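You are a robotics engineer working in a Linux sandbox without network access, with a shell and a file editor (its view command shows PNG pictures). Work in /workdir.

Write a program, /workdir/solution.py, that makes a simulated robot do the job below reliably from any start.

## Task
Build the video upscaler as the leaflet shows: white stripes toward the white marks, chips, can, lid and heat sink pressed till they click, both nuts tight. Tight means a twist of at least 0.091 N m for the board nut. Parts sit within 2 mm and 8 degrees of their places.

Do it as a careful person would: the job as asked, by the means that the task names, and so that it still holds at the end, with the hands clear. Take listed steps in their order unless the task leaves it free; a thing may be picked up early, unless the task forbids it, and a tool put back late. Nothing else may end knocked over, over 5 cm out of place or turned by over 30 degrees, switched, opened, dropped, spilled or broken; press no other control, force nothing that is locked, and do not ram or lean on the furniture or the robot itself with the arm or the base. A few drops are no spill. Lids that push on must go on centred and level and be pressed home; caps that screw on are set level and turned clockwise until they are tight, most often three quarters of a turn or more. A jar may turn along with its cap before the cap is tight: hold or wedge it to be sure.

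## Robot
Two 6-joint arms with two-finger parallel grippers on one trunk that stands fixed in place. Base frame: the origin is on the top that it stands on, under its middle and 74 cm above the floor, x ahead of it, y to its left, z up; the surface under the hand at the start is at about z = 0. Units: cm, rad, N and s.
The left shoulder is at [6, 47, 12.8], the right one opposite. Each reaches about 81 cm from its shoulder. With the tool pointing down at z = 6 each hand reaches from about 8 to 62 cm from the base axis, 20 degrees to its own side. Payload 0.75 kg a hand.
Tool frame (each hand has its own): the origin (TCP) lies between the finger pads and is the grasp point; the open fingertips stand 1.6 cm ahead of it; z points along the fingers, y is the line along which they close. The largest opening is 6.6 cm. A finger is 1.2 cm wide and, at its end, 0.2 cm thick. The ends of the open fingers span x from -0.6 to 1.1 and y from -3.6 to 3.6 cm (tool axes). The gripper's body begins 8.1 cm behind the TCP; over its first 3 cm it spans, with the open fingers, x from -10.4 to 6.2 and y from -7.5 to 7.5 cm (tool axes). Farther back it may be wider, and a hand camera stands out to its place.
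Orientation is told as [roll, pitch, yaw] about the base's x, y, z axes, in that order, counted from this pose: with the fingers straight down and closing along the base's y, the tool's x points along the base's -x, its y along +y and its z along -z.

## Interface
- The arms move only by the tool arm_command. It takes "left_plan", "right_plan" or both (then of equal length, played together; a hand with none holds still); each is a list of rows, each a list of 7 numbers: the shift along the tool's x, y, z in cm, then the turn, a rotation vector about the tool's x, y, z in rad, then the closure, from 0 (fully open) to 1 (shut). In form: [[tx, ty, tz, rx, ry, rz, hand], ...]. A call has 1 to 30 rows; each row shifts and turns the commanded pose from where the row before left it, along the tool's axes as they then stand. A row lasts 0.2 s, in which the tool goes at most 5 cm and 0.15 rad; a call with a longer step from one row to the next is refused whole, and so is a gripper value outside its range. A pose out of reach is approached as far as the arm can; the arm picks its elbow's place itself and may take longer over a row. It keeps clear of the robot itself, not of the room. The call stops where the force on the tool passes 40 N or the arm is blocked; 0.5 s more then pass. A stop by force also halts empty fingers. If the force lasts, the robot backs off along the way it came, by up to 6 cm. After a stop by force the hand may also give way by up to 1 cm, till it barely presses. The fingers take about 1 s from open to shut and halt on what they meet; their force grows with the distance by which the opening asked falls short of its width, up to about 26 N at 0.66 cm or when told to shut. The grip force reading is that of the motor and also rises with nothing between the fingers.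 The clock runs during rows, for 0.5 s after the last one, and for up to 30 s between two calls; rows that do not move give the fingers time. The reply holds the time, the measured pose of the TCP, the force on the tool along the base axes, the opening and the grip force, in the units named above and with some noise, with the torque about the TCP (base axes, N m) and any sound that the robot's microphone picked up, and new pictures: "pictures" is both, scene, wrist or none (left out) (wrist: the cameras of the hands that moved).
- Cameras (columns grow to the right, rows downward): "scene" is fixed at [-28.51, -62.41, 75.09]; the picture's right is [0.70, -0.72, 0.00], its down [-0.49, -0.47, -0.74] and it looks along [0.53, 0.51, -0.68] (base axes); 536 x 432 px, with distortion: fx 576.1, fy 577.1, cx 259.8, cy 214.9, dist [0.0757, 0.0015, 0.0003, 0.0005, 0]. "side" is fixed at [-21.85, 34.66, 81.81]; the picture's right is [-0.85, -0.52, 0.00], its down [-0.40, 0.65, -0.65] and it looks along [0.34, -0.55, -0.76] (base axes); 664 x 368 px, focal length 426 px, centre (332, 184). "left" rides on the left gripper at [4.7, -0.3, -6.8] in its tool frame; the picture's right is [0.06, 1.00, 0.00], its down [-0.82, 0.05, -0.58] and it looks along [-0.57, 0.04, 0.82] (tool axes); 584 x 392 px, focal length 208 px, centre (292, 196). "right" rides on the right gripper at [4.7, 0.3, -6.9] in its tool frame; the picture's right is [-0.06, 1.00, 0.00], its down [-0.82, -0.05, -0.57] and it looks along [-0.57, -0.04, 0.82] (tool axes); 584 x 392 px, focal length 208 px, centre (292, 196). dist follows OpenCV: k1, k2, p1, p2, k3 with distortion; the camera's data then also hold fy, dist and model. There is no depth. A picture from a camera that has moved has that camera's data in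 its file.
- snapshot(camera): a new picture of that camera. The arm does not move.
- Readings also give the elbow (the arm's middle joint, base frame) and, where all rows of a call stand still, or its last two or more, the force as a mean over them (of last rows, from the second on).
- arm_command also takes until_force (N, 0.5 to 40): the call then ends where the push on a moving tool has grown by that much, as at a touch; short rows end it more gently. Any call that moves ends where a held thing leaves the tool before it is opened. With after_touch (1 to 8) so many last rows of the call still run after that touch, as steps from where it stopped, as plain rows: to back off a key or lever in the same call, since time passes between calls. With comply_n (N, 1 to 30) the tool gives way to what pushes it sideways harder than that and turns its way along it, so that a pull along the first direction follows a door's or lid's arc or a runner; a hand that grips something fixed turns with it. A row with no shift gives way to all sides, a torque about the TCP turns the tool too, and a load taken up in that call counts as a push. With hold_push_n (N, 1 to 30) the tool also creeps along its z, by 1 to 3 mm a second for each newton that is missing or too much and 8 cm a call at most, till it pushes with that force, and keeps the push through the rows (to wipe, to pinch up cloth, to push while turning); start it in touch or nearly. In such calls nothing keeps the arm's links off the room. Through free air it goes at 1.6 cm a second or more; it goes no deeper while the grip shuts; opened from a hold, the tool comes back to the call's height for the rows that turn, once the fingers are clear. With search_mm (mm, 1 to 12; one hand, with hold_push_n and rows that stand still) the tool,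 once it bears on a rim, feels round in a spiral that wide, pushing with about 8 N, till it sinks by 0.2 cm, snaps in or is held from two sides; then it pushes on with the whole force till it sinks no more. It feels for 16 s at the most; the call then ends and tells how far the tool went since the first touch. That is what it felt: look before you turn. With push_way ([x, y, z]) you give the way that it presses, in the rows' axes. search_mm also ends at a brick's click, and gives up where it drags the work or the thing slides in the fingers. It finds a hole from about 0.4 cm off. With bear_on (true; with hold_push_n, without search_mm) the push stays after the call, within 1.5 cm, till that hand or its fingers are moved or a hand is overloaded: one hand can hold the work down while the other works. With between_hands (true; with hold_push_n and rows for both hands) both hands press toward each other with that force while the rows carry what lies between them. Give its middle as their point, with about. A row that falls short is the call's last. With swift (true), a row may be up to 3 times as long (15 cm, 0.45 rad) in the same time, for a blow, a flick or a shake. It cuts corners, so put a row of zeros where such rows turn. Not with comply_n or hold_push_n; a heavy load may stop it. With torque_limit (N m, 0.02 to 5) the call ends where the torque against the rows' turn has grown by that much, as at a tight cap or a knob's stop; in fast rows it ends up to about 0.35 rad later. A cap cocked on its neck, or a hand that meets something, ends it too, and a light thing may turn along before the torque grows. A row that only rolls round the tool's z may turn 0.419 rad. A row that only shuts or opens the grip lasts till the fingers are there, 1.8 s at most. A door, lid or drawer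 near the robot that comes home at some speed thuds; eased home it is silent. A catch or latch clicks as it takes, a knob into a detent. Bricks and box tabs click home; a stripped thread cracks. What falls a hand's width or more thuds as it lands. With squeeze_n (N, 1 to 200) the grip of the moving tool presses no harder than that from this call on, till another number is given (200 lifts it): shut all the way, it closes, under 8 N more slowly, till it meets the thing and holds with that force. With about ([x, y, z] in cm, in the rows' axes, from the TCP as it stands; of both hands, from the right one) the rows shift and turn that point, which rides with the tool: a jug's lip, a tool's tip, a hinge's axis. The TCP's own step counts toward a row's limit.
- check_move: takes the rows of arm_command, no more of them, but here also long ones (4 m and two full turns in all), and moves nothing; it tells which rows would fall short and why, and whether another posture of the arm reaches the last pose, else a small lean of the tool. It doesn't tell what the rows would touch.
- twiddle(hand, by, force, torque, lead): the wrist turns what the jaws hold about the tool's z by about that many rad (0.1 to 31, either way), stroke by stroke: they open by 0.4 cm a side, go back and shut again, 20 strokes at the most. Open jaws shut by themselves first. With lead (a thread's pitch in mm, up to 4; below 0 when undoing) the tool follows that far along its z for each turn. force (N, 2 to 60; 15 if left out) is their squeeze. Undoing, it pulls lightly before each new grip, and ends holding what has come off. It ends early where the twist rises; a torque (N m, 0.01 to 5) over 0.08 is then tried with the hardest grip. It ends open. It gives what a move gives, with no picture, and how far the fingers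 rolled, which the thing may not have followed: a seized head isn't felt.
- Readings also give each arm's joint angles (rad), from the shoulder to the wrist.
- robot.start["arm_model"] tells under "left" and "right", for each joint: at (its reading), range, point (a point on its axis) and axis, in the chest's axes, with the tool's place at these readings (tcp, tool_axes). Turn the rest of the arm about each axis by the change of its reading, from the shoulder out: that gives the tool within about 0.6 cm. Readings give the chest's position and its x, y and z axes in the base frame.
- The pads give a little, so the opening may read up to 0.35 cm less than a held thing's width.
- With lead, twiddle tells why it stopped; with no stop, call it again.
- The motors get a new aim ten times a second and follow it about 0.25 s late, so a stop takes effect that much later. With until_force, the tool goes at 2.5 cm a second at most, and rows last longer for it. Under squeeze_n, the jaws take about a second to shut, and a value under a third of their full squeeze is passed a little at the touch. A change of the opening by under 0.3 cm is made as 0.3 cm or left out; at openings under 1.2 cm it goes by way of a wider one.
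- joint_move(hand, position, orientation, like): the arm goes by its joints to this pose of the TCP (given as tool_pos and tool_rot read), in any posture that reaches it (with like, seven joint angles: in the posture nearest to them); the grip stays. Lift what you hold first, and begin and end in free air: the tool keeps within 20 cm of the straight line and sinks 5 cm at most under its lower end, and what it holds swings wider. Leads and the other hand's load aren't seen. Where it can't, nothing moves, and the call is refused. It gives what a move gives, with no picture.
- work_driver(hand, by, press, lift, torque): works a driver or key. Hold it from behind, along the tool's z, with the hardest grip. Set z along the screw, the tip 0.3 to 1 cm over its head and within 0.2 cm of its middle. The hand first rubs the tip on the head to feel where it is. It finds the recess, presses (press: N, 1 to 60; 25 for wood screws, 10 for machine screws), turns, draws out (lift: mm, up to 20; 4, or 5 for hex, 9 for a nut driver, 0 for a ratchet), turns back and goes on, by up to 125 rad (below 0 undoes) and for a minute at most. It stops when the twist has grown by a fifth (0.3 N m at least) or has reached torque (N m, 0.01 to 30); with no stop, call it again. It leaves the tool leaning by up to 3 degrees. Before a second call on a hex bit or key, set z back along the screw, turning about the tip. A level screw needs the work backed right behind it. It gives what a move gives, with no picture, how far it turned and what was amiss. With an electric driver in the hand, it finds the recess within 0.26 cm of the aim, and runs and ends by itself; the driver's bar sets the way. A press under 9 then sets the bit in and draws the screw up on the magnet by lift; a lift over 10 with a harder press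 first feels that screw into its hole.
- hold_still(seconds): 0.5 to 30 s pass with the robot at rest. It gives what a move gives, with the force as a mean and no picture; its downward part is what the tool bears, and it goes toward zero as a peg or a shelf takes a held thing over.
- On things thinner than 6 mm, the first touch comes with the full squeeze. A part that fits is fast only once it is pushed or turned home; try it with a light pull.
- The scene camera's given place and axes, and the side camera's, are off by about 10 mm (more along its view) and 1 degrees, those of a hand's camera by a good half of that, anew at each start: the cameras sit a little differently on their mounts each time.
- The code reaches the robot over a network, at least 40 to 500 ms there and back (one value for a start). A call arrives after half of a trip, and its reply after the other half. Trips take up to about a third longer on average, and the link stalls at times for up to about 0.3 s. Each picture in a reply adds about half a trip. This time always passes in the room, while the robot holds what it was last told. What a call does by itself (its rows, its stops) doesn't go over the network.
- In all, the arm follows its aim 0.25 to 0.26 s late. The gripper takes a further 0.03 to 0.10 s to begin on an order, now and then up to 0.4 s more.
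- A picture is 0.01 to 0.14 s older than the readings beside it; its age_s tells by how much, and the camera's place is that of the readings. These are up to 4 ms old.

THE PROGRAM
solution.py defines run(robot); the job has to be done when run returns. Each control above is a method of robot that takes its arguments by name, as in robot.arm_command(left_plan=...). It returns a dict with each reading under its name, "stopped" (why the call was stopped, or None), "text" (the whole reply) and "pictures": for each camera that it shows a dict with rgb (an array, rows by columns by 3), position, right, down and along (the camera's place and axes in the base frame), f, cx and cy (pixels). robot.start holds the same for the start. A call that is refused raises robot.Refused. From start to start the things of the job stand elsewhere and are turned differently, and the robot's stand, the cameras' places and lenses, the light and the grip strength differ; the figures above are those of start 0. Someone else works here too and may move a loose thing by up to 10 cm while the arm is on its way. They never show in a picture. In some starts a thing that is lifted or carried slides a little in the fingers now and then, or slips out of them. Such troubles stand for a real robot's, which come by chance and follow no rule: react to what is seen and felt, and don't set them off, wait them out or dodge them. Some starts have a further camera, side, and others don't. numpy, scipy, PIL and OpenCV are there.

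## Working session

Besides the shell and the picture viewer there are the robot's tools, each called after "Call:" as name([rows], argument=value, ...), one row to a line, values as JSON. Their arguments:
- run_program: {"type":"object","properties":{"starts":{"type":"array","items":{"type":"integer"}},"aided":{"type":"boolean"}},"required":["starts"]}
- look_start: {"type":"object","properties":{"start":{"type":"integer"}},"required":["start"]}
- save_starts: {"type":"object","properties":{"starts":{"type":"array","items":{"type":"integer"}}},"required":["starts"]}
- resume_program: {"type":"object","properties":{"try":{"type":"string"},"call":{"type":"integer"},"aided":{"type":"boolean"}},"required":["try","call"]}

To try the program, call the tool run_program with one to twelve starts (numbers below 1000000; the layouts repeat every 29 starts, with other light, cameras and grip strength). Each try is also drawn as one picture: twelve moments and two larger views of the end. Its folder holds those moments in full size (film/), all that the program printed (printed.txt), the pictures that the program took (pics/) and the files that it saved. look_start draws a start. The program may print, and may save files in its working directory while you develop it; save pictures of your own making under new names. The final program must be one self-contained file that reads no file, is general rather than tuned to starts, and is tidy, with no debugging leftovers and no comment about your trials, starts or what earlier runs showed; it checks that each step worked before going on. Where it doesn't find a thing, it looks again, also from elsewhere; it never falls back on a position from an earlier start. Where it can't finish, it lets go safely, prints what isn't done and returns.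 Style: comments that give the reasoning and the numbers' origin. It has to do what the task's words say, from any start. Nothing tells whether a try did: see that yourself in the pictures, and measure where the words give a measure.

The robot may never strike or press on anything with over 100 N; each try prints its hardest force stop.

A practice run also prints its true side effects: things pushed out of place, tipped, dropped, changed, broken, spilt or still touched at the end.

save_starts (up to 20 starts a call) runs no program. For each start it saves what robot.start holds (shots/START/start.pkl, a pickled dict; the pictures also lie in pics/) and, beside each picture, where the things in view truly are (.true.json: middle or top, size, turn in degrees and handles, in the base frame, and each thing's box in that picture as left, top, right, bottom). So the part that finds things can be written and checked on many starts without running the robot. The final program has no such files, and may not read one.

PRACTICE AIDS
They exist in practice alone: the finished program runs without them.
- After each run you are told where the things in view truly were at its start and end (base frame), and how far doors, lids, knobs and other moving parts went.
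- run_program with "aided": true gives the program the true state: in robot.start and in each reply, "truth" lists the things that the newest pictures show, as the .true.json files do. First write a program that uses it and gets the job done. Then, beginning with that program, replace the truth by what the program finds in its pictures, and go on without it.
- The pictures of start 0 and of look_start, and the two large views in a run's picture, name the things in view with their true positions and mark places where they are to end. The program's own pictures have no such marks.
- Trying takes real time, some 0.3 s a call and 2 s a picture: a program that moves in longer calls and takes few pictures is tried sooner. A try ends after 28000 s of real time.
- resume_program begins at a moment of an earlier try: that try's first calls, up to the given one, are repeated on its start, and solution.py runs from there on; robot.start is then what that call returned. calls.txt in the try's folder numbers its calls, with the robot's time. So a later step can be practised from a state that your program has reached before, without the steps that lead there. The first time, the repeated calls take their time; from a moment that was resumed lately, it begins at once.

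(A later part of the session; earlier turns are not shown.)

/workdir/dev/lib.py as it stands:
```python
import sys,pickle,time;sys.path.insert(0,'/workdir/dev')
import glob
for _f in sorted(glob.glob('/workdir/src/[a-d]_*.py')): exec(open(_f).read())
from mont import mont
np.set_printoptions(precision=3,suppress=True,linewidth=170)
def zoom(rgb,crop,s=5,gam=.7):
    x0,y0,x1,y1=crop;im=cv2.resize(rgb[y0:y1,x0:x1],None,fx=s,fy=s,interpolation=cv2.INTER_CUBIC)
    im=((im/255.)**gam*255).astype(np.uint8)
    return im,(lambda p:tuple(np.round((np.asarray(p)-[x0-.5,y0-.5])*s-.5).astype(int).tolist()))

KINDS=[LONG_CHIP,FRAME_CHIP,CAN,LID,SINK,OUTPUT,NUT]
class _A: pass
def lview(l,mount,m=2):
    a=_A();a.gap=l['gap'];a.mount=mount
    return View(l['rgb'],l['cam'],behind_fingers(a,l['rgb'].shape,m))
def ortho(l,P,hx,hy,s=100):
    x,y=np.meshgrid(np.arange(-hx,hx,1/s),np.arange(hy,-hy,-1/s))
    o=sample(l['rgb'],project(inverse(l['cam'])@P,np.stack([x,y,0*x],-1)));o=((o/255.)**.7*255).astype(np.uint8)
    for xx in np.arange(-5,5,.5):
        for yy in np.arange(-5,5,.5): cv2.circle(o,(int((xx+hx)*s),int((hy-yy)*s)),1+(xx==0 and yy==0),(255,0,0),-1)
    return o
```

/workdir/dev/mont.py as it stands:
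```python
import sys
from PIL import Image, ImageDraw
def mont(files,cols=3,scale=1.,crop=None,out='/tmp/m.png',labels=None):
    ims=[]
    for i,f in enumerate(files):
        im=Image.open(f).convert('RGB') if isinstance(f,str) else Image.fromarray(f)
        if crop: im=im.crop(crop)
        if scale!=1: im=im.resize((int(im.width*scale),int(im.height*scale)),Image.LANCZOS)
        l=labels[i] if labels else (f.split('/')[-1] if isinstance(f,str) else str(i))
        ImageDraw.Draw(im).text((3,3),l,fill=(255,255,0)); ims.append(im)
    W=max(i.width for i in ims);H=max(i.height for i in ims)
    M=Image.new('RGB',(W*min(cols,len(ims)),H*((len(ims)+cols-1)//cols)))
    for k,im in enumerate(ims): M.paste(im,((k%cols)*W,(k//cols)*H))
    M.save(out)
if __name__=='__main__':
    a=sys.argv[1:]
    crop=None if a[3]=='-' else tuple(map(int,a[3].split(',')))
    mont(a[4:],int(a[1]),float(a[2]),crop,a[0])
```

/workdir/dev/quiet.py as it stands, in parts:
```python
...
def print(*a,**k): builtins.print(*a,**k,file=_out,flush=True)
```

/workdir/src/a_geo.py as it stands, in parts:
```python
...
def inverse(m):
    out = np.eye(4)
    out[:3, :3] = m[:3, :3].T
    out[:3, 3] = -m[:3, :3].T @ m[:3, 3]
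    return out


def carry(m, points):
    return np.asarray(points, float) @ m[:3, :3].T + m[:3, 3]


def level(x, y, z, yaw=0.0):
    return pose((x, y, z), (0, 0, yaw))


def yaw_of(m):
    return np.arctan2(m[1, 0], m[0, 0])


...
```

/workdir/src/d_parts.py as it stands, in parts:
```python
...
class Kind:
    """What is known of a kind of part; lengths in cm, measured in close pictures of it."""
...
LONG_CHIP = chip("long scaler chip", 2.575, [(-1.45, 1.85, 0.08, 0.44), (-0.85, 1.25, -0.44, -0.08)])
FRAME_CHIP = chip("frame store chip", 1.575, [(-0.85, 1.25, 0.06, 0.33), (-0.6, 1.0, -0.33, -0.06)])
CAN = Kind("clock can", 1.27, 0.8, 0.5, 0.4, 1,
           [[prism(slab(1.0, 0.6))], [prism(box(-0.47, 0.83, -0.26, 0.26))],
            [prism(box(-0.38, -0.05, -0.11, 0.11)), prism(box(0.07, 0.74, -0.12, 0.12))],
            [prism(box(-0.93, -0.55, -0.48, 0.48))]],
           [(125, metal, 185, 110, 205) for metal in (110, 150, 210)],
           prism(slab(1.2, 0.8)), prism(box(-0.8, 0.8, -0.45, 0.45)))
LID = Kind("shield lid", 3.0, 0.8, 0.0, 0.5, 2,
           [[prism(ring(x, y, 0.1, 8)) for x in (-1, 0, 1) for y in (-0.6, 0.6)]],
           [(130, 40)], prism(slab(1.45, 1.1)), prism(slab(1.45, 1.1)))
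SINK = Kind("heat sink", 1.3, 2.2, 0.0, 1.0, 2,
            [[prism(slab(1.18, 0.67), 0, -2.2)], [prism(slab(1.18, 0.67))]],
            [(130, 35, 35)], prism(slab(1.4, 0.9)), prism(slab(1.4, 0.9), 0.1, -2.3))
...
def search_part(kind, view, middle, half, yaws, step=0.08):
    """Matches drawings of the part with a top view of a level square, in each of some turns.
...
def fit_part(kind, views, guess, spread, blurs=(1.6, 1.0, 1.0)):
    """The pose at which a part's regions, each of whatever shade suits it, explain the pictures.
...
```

View /workdir/dev/o.png

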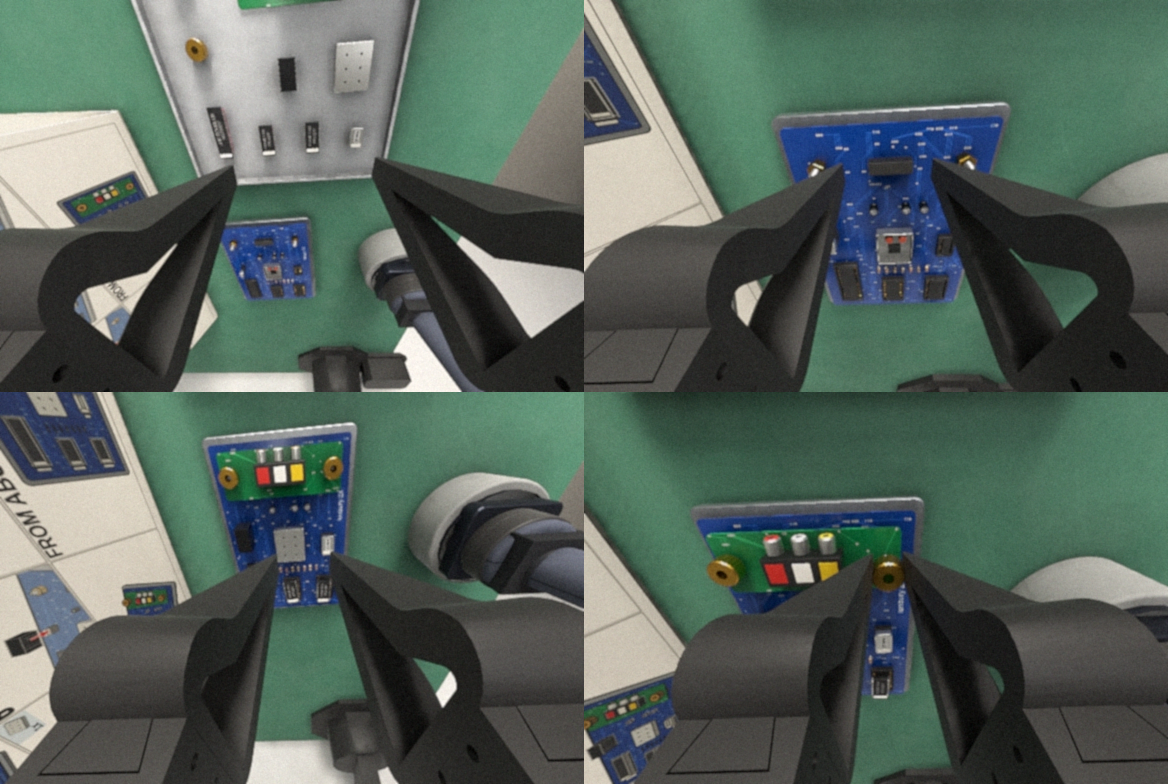

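```bash
cd /workdir; cat > dev/v2.py <<'EOF'
exec(open('dev/lib.py').read())
def along(cam,p,z):
    c=cam[:3,3];return c+(p-c)*(z-c[2])/(p[2]-c[2])
for run in ('022_start3','022_start9'):
    LOG,board,_,off,mount=pickle.load(open('runs/%s/log.pkl'%run,'rb'))
    for i,l in enumerate(LOG):
        T=l['tool']
        if l['tag'] in('survey','scan') or T[1,3]>-13 or not 4.5<T[2,3]<8.5: continue
        tr=[u for u in l['truth'] if u['name'] not in('upscaler board','chip tray','leaflet')]
        tip=T[:2,3]-(0,3.5 if LOG[i+1]['tool'][2,3]>4.5 and LOG[i+1]['tool'][2,3]<8.5 else 0)
        if not tr: continue
        u=min(tr,key=lambda u:np.linalg.norm(np.array(u['centre'][:2])-tip))
        p=np.r_[u['centre'][:2],u['foot_top_z'][1]]
        v=lview(l,mount);s=''
        for k in KINDS:
            turns=np.unique(np.radians(u['yaw'])+np.arange(-.25,.26,.05)*(k.symmetry>0))
            r=search_part(k,v,along(v.camera,p,.4+k.stand+k.tall),1.2,turns,.05)[0]
            s+=' %s %.2f'%(k.name[:5],r[0])
        print(i,l['tag'][:6],'true:',u['name'][:6],p,s)
EOF
python3 dev/v2.py
```

```text
13 long s true: long s [ 21.6 -20.2   1.5]  long  0.92 frame 0.78 clock 0.53 shiel 0.20 heat  0.72 outpu 0.24 board 0.36
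14 long s true: long s [ 21.6 -20.2   1.5]  long  0.91 frame 0.78 clock 0.53 shiel 0.21 heat  0.72 outpu 0.28 board 0.39
18 frame  true: frame  [ 12.5 -19.3   1.5]  long  0.61 frame 0.94 clock 0.44 shiel 0.19 heat  0.80 outpu 0.22 board 0.42
19 frame  true: frame  [ 12.5 -19.3   1.5]  long  0.60 frame 0.93 clock 0.49 shiel 0.19 heat  0.79 outpu 0.26 board 0.42
23 frame  true: frame  [ 17.3 -19.2   1.5]  long  0.59 frame 0.94 clock 0.46 shiel 0.18 heat  0.82 outpu 0.25 board 0.44
24 frame  true: frame  [ 17.3 -19.2   1.5]  long  0.59 frame 0.94 clock 0.51 shiel 0.19 heat  0.81 outpu 0.29 board 0.43
28 clock  true: clock  [  8.4 -19.1   1.7]  long  0.17 frame 0.26 clock 0.81 shiel 0.18 heat  0.28 outpu 0.22 board 0.26
29 clock  true: clock  [  8.4 -19.1   1.7]  long  0.16 frame 0.25 clock 0.81 shiel 0.18 heat  0.29 outpu 0.15 board 0.25
33 shield true: shield [  9.4 -25.    1.2]  long  0.23 frame 0.32 clock 0.56 shiel 0.81 heat  0.28 outpu 0.28 board 0.20
34 shield true: shield [  9.4 -25.    1.2]  long  0.24 frame 0.24 clock 0.28 shiel 0.86 heat  0.23 outpu 0.07 board 0.19
38 heat s true: heat s [  9.5 -21.    2.6]  long  0.16 frame 0.47 clock 0.27 shiel 0.09 heat  0.78 outpu 0.19 board 0.42
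43 heat s true: heat s [  9.5 -21.    2.6]  long  0.53 frame 0.82 clock 0.49 shiel 0.14 heat  0.98 outpu 0.27 board 0.51
44 heat s true: heat s [  9.5 -21.    2.6]  long  0.54 frame 0.82 clock 0.50 shiel 0.12 heat  0.96 outpu 0.28 board 0.54
48 output true: output [ 13.2 -31.4   1.9]  long  0.41 frame 0.47 clock 0.48 shiel 0.11 heat  0.36 outpu 0.98 board 0.41
49 output true: output [ 13.2 -31.4   1.9]  long  0.35 frame 0.41 clock 0.43 shiel 0.10 heat  0.42 outpu 0.97 board 0.42
52 board  true: board  [ 22.4 -27.2   1.6]  long  0.50 frame 0.48 clock 0.44 shiel 0.12 heat  0.70 outpu 0.29 board 0.91
53 board  true: board  [ 22.4 -27.2   1.6]  long  0.51 frame 0.53 clock 0.50 shiel 0.06 heat  0.71 outpu 0.32 board 0.89
56 board  true: board  [ 22.4 -32.4   1.6]  long  0.46 frame 0.47 clock 0.48 shiel 0.15 heat  0.68 outpu 0.31 board 0.92
57 board  true: board  [ 22.4 -32.4   1.6]  long  0.56 frame 0.51 clock 0.47 shiel 0.06 heat  0.73 outpu 0.35 board 0.89
14 long s true: long s [ 16.1 -15.9   1.5]  long  0.86 frame 0.74 clock 0.52 shiel 0.13 heat  0.77 outpu 0.35 board 0.47
19 frame  true: frame  [ 11.5 -15.4   1.5]  long  0.66 frame 0.87 clock 0.38 shiel 0.11 heat  0.82 outpu 0.44 board 0.51
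23 frame  true: heat s [  9.6 -21.4   2.6]  long  0.45 frame 0.80 clock 0.47 shiel 0.14 heat  0.95 outpu 0.26 board 0.52
24 frame  true: heat s [  9.6 -21.4   2.6]  long  0.48 frame 0.78 clock 0.42 shiel 0.10 heat  0.92 outpu 0.32 board 0.52
```

```bash
cd /workdir; cut -c1-220 runs/022_start9/dbg.txt | head -70
```

```text
find_board 34 [13.8    9.621  1.797 -0.007 -0.01  -1.611]
fingers [-0.036  0.015  0.074 -0.    -0.     0.006]
survey 7 0.13 0.68 [ 0.     0.004  0.    -0.004 -0.023  0.007] [ 0.078 -0.251  0.177  0.004  0.01  -0.001] [13.804 10.112  1.4   -0.    -0.    -1.611]
cramped 11.517453099168359 0.40075789129249983 3.0 [ 3. -9.  0.]
  board 42 [-0.026 -0.004 -0.007 -0.003 -0.001  0.001]
  down 14 45|2) (9 2 134|1) (2 5 123|1) (4 7 109|3) (1 -2 87|1) (-4 0 82|3) (-2 0 73|2) (-4 -2 61|2) (-4 -3 47|2) (-5 -3 32|2) (-6 3 20|2) (8 4 9|2) (7 -4 -8|2) [-4. -1. -7.]
slide gap 2.59
find_board 54 [16.206  1.523  1.39  -0.002  0.003 -1.548]
== long scaler chip 70.3
 cand long scaler chip 0.79 [ 16.5 -16. ] -84 | 0.76 [ 16.5 -15.9] -84 | 0.76 [ 16.5 -16.1] -84 | 0.66 [ 11.8 -15.3] 94 | 0.66 [ 11.8 -15.2] 94
 measure 0.86 0.78 [ 16.585 -15.894   1.55 ] -83.6
 measure 0.86 0.78 [ 16.559 -15.873   1.55 ] -83.5
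  down 12 2) (11 -2 130|0) (12 -4 120|2) (-2 6 111|3) (-4 7 108|2) (-6 -3 84|1) (-7 -2 80|2) (0 7 70|2) (4 8 60|2) (4 12 42|2) (4 1 31|2) (4 -9 19|1) (5 -7 2|2) [ 2. -1.  1.]
 pick z 1.62 closing [ 0.059 -0.028 -0.002] held [-0.002 -0.022  0.054 -0.     0.002 -0.001] 0.76 1.41
  board 22 [-0.027  0.006 -0.007 -0.002  0.    -0.002]
  in hand [0.005 0.001 0.002] 0.64 1.41
  down 16 115|1) (1 -5 85|2) (8 -7 78|1) (8 -3 75|1) (5 -2 74|2) (6 0 72|1) (6 5 71|0) (6 4 49|1) (0 -3 33|1) (1 -1 30|2) (-1 1 24|10) (-1 1 24|10) (-1 1 23|11) [-8.  3.  6.]
  board 23 [-0.041  0.039  0.009 -0.003  0.     0.001]
  down 35 -2 0 114|2) (-1 -2 102|2) (-1 3 101|1) (-2 8 92|1) (-1 -3 61|1) (-3 0 49|1) (-1 -3 41|1) (0 0 39|1) (-1 -1 26|1) (-3 3 17|1) (-2 5 14|10) (-1 6 14|11) [-16.   2.  -5.]
   EXTRA 150.5 snap None
  press  (2 6 13|10) (2 6 13|12) (6 6 9|15) (7 7 7|18) 0.04 [-0.14  1.31 23.65] 1
== frame store chip 153.8
 cand frame store chip 0.82 [ 11.9 -15.5] -84 | 0.81 [  9.7 -21. ] -84 | 0.80 [  7.3 -16. ] -84 | 0.77 [  9.7 -20.6] -84 | 0.77 [  7.3 -16. ] -84
 measure 0.88 0.83 [ 11.958 -15.39    1.55 ] -83.7
 measure 0.86 0.82 [ 11.949 -15.389   1.55 ] -83.5
  down 13 8|1) (-5 3 126|2) (3 5 121|2) (4 -1 103|1) (4 -2 95|2) (6 2 79|3) (4 4 63|3) (0 4 47|3) (-4 9 38|2) (-1 0 24|2) (-2 -3 12|2) (-3 -1 6|2) (-3 -2 -14|2) [ 5. -0. -3.]
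 pick z 1.55 closing [-0.01  -0.035  0.004] held [-0.008 -0.     0.178  0.004  0.001 -0.001] 0.85 1.48
  board 19 [-0.008  0.013 -0.    -0.003  0.001  0.002]
  in hand [0.01  0.001 0.007] 0.8 1.48
  down 16  127|2) (-13 2 110|2) (-7 -6 88|2) (4 -6 88|1) (5 -6 86|0) (5 -7 71|1) (4 -2 55|1) (4 12 52|1) (0 4 30|2) (0 3 18|2) (0 3 17|5) (0 4 17|9) (0 4 17|10) [-4. -5. -2.]
  board 21 [-0.003 -0.015  0.016 -0.002  0.    -0.002]
  down 32 3 99|1) (2 -3 87|1) (1 -2 82|2) (2 -6 63|2) (1 -6 62|1) (2 1 61|1) (2 1 60|2) (-1 10 54|1) (-1 8 39|2) (0 4 20|2) (-1 4 17|2) (-1 6 13|8) (-1 6 12|10) [-26.   6.   2.]
   EXTRA 230.1 snap None
  press  (0 5 12|9) (0 6 12|10) (1 6 11|13) 0.03 [ 0.76  3.07 19.4 ] 1
== frame store chip 233.4
 cand frame store chip 0.82 [ 11.9 -15.5] -84 | 0.81 [  9.7 -21. ] -84 | 0.80 [  7.3 -16. ] -84 | 0.77 [  9.7 -20.6] -84 | 0.77 [  7.3 -16. ] -84
 measure 0.80 0.81 [  9.985 -21.068   1.55 ] -83.0
 measure 0.78 0.75 [  9.912 -20.705   1.55 ] -83.0
  down 15 5 -3 138|1) (-6 -12 119|2) (-6 -3 110|2) (-2 -2 105|2) (0 8 90|2) (0 11 87|1) (9 4 69|1) (11 3 54|2) (-2 0 44|2) (-4 4 30|2) (-2 -2 18|3) (-1 -10 4|2) [1. 1. 1.]
 pick z 2.48 closing [ 0.063  0.015 -0.063] held [-0.04   0.032  0.031 -0.003 -0.001 -0.063] 0.72 1.18
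  board 23 [ 0.016 -0.003 -0.006 -0.004  0.001  0.001]
  in hand [0.    0.011 0.001] 0.69 1.18
  down 19 27 9 174|14) (26 8 174|14) (24 8 173|15) (18 9 171|16) (17 9 171|17) (17 8 170|18) (15 8 170|18) (13 8 166|19) (13 8 166|20) (0 6 162|19) (0 6 163|21) [-36.  14.  45.]
  board 23 [-0.028  0.002 -0.    -0.003  0.     0.001]
  in hand [-0.137  0.021  0.01 ] 0.71 1.18
  down 17  236|2) (0 2 218|2) (-3 0 209|2) (-3 5 207|2) (-2 11 204|2) (-1 3 186|2) (0 -1 163|2) (0 -1 163|6) (0 3 162|8) (2 2 158|11) (2 2 158|10) (-1 3 154|13) [-7.  2.  1.]
  board 23 [ 0.001 -0.002  0.021 -0.004  0.001 -0.001]
  in hand [-0.172  0.015  0.011] 0.75 1.18
  down 18 2) (3 6 219|2) (2 5 212|2) (-1 5 198|2) (-1 6 188|2) (-2 -8 154|2) (-2 -8 152|4) (-2 -6 152|8) (-2 -4 151|9) (-1 1 152|11) (-1 1 152|11) (-1 6 152|14) [-8.  0.  0.]
  board 23 [-0.001  0.006 -0.001 -0.003  0.     0.   ]
  in hand [-0.175  0.021  0.011] 0.75 1.18
  down 17 6 8 221|2) (-7 4 216|2) (-8 2 194|2) (3 6 188|0) (6 -6 162|1) (7 -5 155|5) (7 -5 155|5) (7 -4 155|3) (7 -2 154|6) (5 7 157|6) (5 7 157|9) (5 8 157|14) [-9.  2. -2.]
  board 23 [-0.006  0.009  0.017 -0.003  0.     0.001]
  in hand [-0.165  0.026  0.01 ] 0.73 1.18
  down 19 8 159|1) (4 -8 158|-0) (-9 -10 157|0) (-10 -5 156|1) (-10 -5 155|4) (-7 -3 153|3) (-9 1 151|8) (-9 2 151|9) (-9 4 151|8) (-8 12 154|12) (-7 14 154|12) [-13.  -4.  -1.]
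  board 23 [ 0.012 -0.019 -0.002 -0.003 -0.    -0.001]
  in hand [-0.17   0.013  0.01 ] 0.74 1.18
  down 17 (-1 -4 190|1) (5 1 187|1) (3 -5 166|1) (3 -5 164|1) (3 0 163|1) (3 5 162|0) (5 6 155|3) (5 6 155|5) (5 6 155|7) (5 5 155|10) (5 5 155|11) (5 5 155|13) [-10.   2.   1.]
  board 23 [-0.011  0.011  0.008 -0.003  0.    -0.001]
  in hand [-0.169  0.02   0.01 ] 0.75 1.18
  down 15 6 4 239|-1) (3 5 239|-0) (5 10 238|1) (4 16 231|2) (3 5 196|2) (3 8 191|2) (4 -4 166|2) (4 -1 162|1) (4 4 162|2) (6 1 157|8) (6 3 156|10) (6 2 156|12) [-0.  0.  1.]
  board 23 [ 0.002  0.019  0.021 -0.002  0.001 -0.001]
  in hand [-0.173  0.017  0.012] 0.76 1.18
  down 16 (-8 -2 240|0) (2 4 239|1) (4 2 218|2) (4 10 217|1) (4 14 212|2) (5 8 177|1) (3 1 154|6) (3 1 154|5) (3 1 154|7) (3 4 153|10) (3 6 153|11) (3 5 153|12) [-7.  1.  6.]
the frame store chip does not enter its seat
  TRUTH [([15.6, 7.8, 1.9], -89.0, 0), ([6.9, -15.9, 1.2], -84.0, 0)]
Not finished: the frame store chip does not enter its seat
```

```bash
cd /workdir; cat > dev/v3.py <<'EOF'
exec(open('dev/lib.py').read())
import json
for s in range(29):
    T={}
    for f in glob.glob('shots/%d/pics/*.true.json'%s):
        d=json.load(open(f));d=d if isinstance(d,list) else d.get('things',d)
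        for u in d: T[(u['name'],tuple(u['centre']))]=u
    tr=[u for u in T.values() if u['name']=='chip tray'][0]
    P=level(*tr['centre'][:2],0,np.radians(tr['yaw']))
    print(s,' '.join('%s(%.0f,%.0f,%d)'%(u['name'][:2],*carry(inverse(P),u['centre'])[:2],u['yaw']-tr['yaw']) for u in sorted(T.values(),key=lambda u:u['name']) if u['name'] not in('chip tray','leaflet','upscaler board'))) if s%4==0 else 0
LOG,board,_,off,mount=pickle.load(open('runs/022_start3/log.pkl','rb'))
ims=[]
for i,k,z,y in ((17,LONG_CHIP,2.35,4),(22,FRAME_CHIP,2.6,0),(27,FRAME_CHIP,2.6,-4),(32,CAN,2.45,0),(37,LID,2.3,0),(47,SINK,4.1,0)):
    l=LOG[i];v=lview(l,mount)
    for g in (None,75):
        kk=Kind(**{**k.__dict__})
        if g: kk.shades=[(g if k is not LID else s[0],*s[1:]) for s in k.shades]
        r=search_part(kk,v,(*l['tool'][:2,3],z),1.5,np.radians(-88)+np.arange(-.25,.26,.05),.05)[0]
        P,e=fit_part(kk,[v],r[1],[.3,.3,0,0,0,.1])
        print(i,k.name,g,round(r[0],2),round(e,2),P[:2,3],np.degrees(yaw_of(P)).round(1),fit_part.dbg[3].ravel()[:5].round())
    ims.append(l['rgb'][120:280,200:390])
mont(ims,3,2.,out='dev/o.png')
EOF
python3 dev/v3.py
```

```text
0 bo(2,7,0) bo(7,7,0) cl(-6,-7,0) fr(-6,2,0) fr(-6,-3,0) he(-0,-1,0) lo(-5,7,0) ou(6,-2,0) sh(-0,-6,0)
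4 bo(2,7,0) bo(7,7,0) cl(-6,-7,0) fr(-6,2,0) fr(-6,-3,0) he(-0,-1,0) lo(-5,7,0) ou(6,-3,0) sh(-0,-6,0)
8 bo(2,7,0) bo(7,7,0) cl(-6,-7,0) fr(-6,2,0) fr(-6,-3,0) he(-0,-1,0) lo(-5,7,0) ou(6,-2,0) sh(-0,-6,0)
12 bo(2,7,0) bo(7,7,0) cl(-6,-7,0) fr(-6,2,0) fr(-6,-3,0) he(-0,-1,0) lo(-5,7,0) ou(6,-2,0) sh(-0,-6,0)
16 bo(2,7,0) bo(7,7,0) cl(-6,-7,0) fr(-6,2,0) fr(-6,-2,0) he(-0,-1,0) lo(-5,7,0) ou(6,-2,0) sh(-0,-6,0)
20 bo(2,7,0) bo(7,7,0) cl(-6,-7,0) fr(-6,2,0) fr(-6,-3,0) he(-0,-1,0) lo(-5,7,0) ou(6,-2,0) sh(-0,-6,0)
24 bo(2,7,0) bo(7,7,0) cl(-6,-7,0) fr(-6,2,0) fr(-6,-3,0) he(-0,-1,0) lo(-5,7,0) ou(6,-2,0) sh(-0,-6,0)
28 bo(2,7,0) bo(7,7,0) cl(-6,-7,0) fr(-6,2,0) fr(-6,-3,0) he(-0,-1,0) lo(-5,7,0) ou(6,-2,0) sh(-0,-6,0)
17 long scaler chip None 0.46 0.67 [22.28   5.865] -83.7 [ -1.   2.  10. 184.  54.]
17 long scaler chip 75 0.71 0.8 [22.099  5.846] -87.7 [ 10. -20.  45. 199.  58.]
22 frame store chip None 0.49 0.89 [18.325  6.944] -79.5 [ -1.  -9.  42. 170.  54.]
22 frame store chip 75 0.81 0.89 [18.325  6.944] -79.5 [ -1.  -9.  42. 170.  54.]
27 frame store chip None 0.46 0.89 [14.223  6.807] -90.2 [  3. -10.  42. 168.  49.]
27 frame store chip 75 0.79 0.89 [14.223  6.807] -90.2 [  3. -10.  42. 168.  49.]
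32 clock can None 0.57 0.94 [14.043  1.132] -88.3 [ 218.   82.  -64.   97. -108.]
32 clock can 75 0.88 0.94 [14.043  1.133] -88.1 [ 873.   80.  -63.   98. -762.]
37 shield lid None 0.91 0.89 [18.037  0.914] -88.1 [-46. 107.   4.  16.]
37 shield lid 75 0.91 0.89 [18.037  0.914] -88.1 [-46. 107.   4.  16.]
47 heat sink None 0.81 0.85 [22.521 -0.48 ] -87.5 [-19. -15.  61.   5.   2.]
47 heat sink 75 0.93 0.85 [22.521 -0.48 ] -87.5 [-19. -15.  61.   5.   2.]
```

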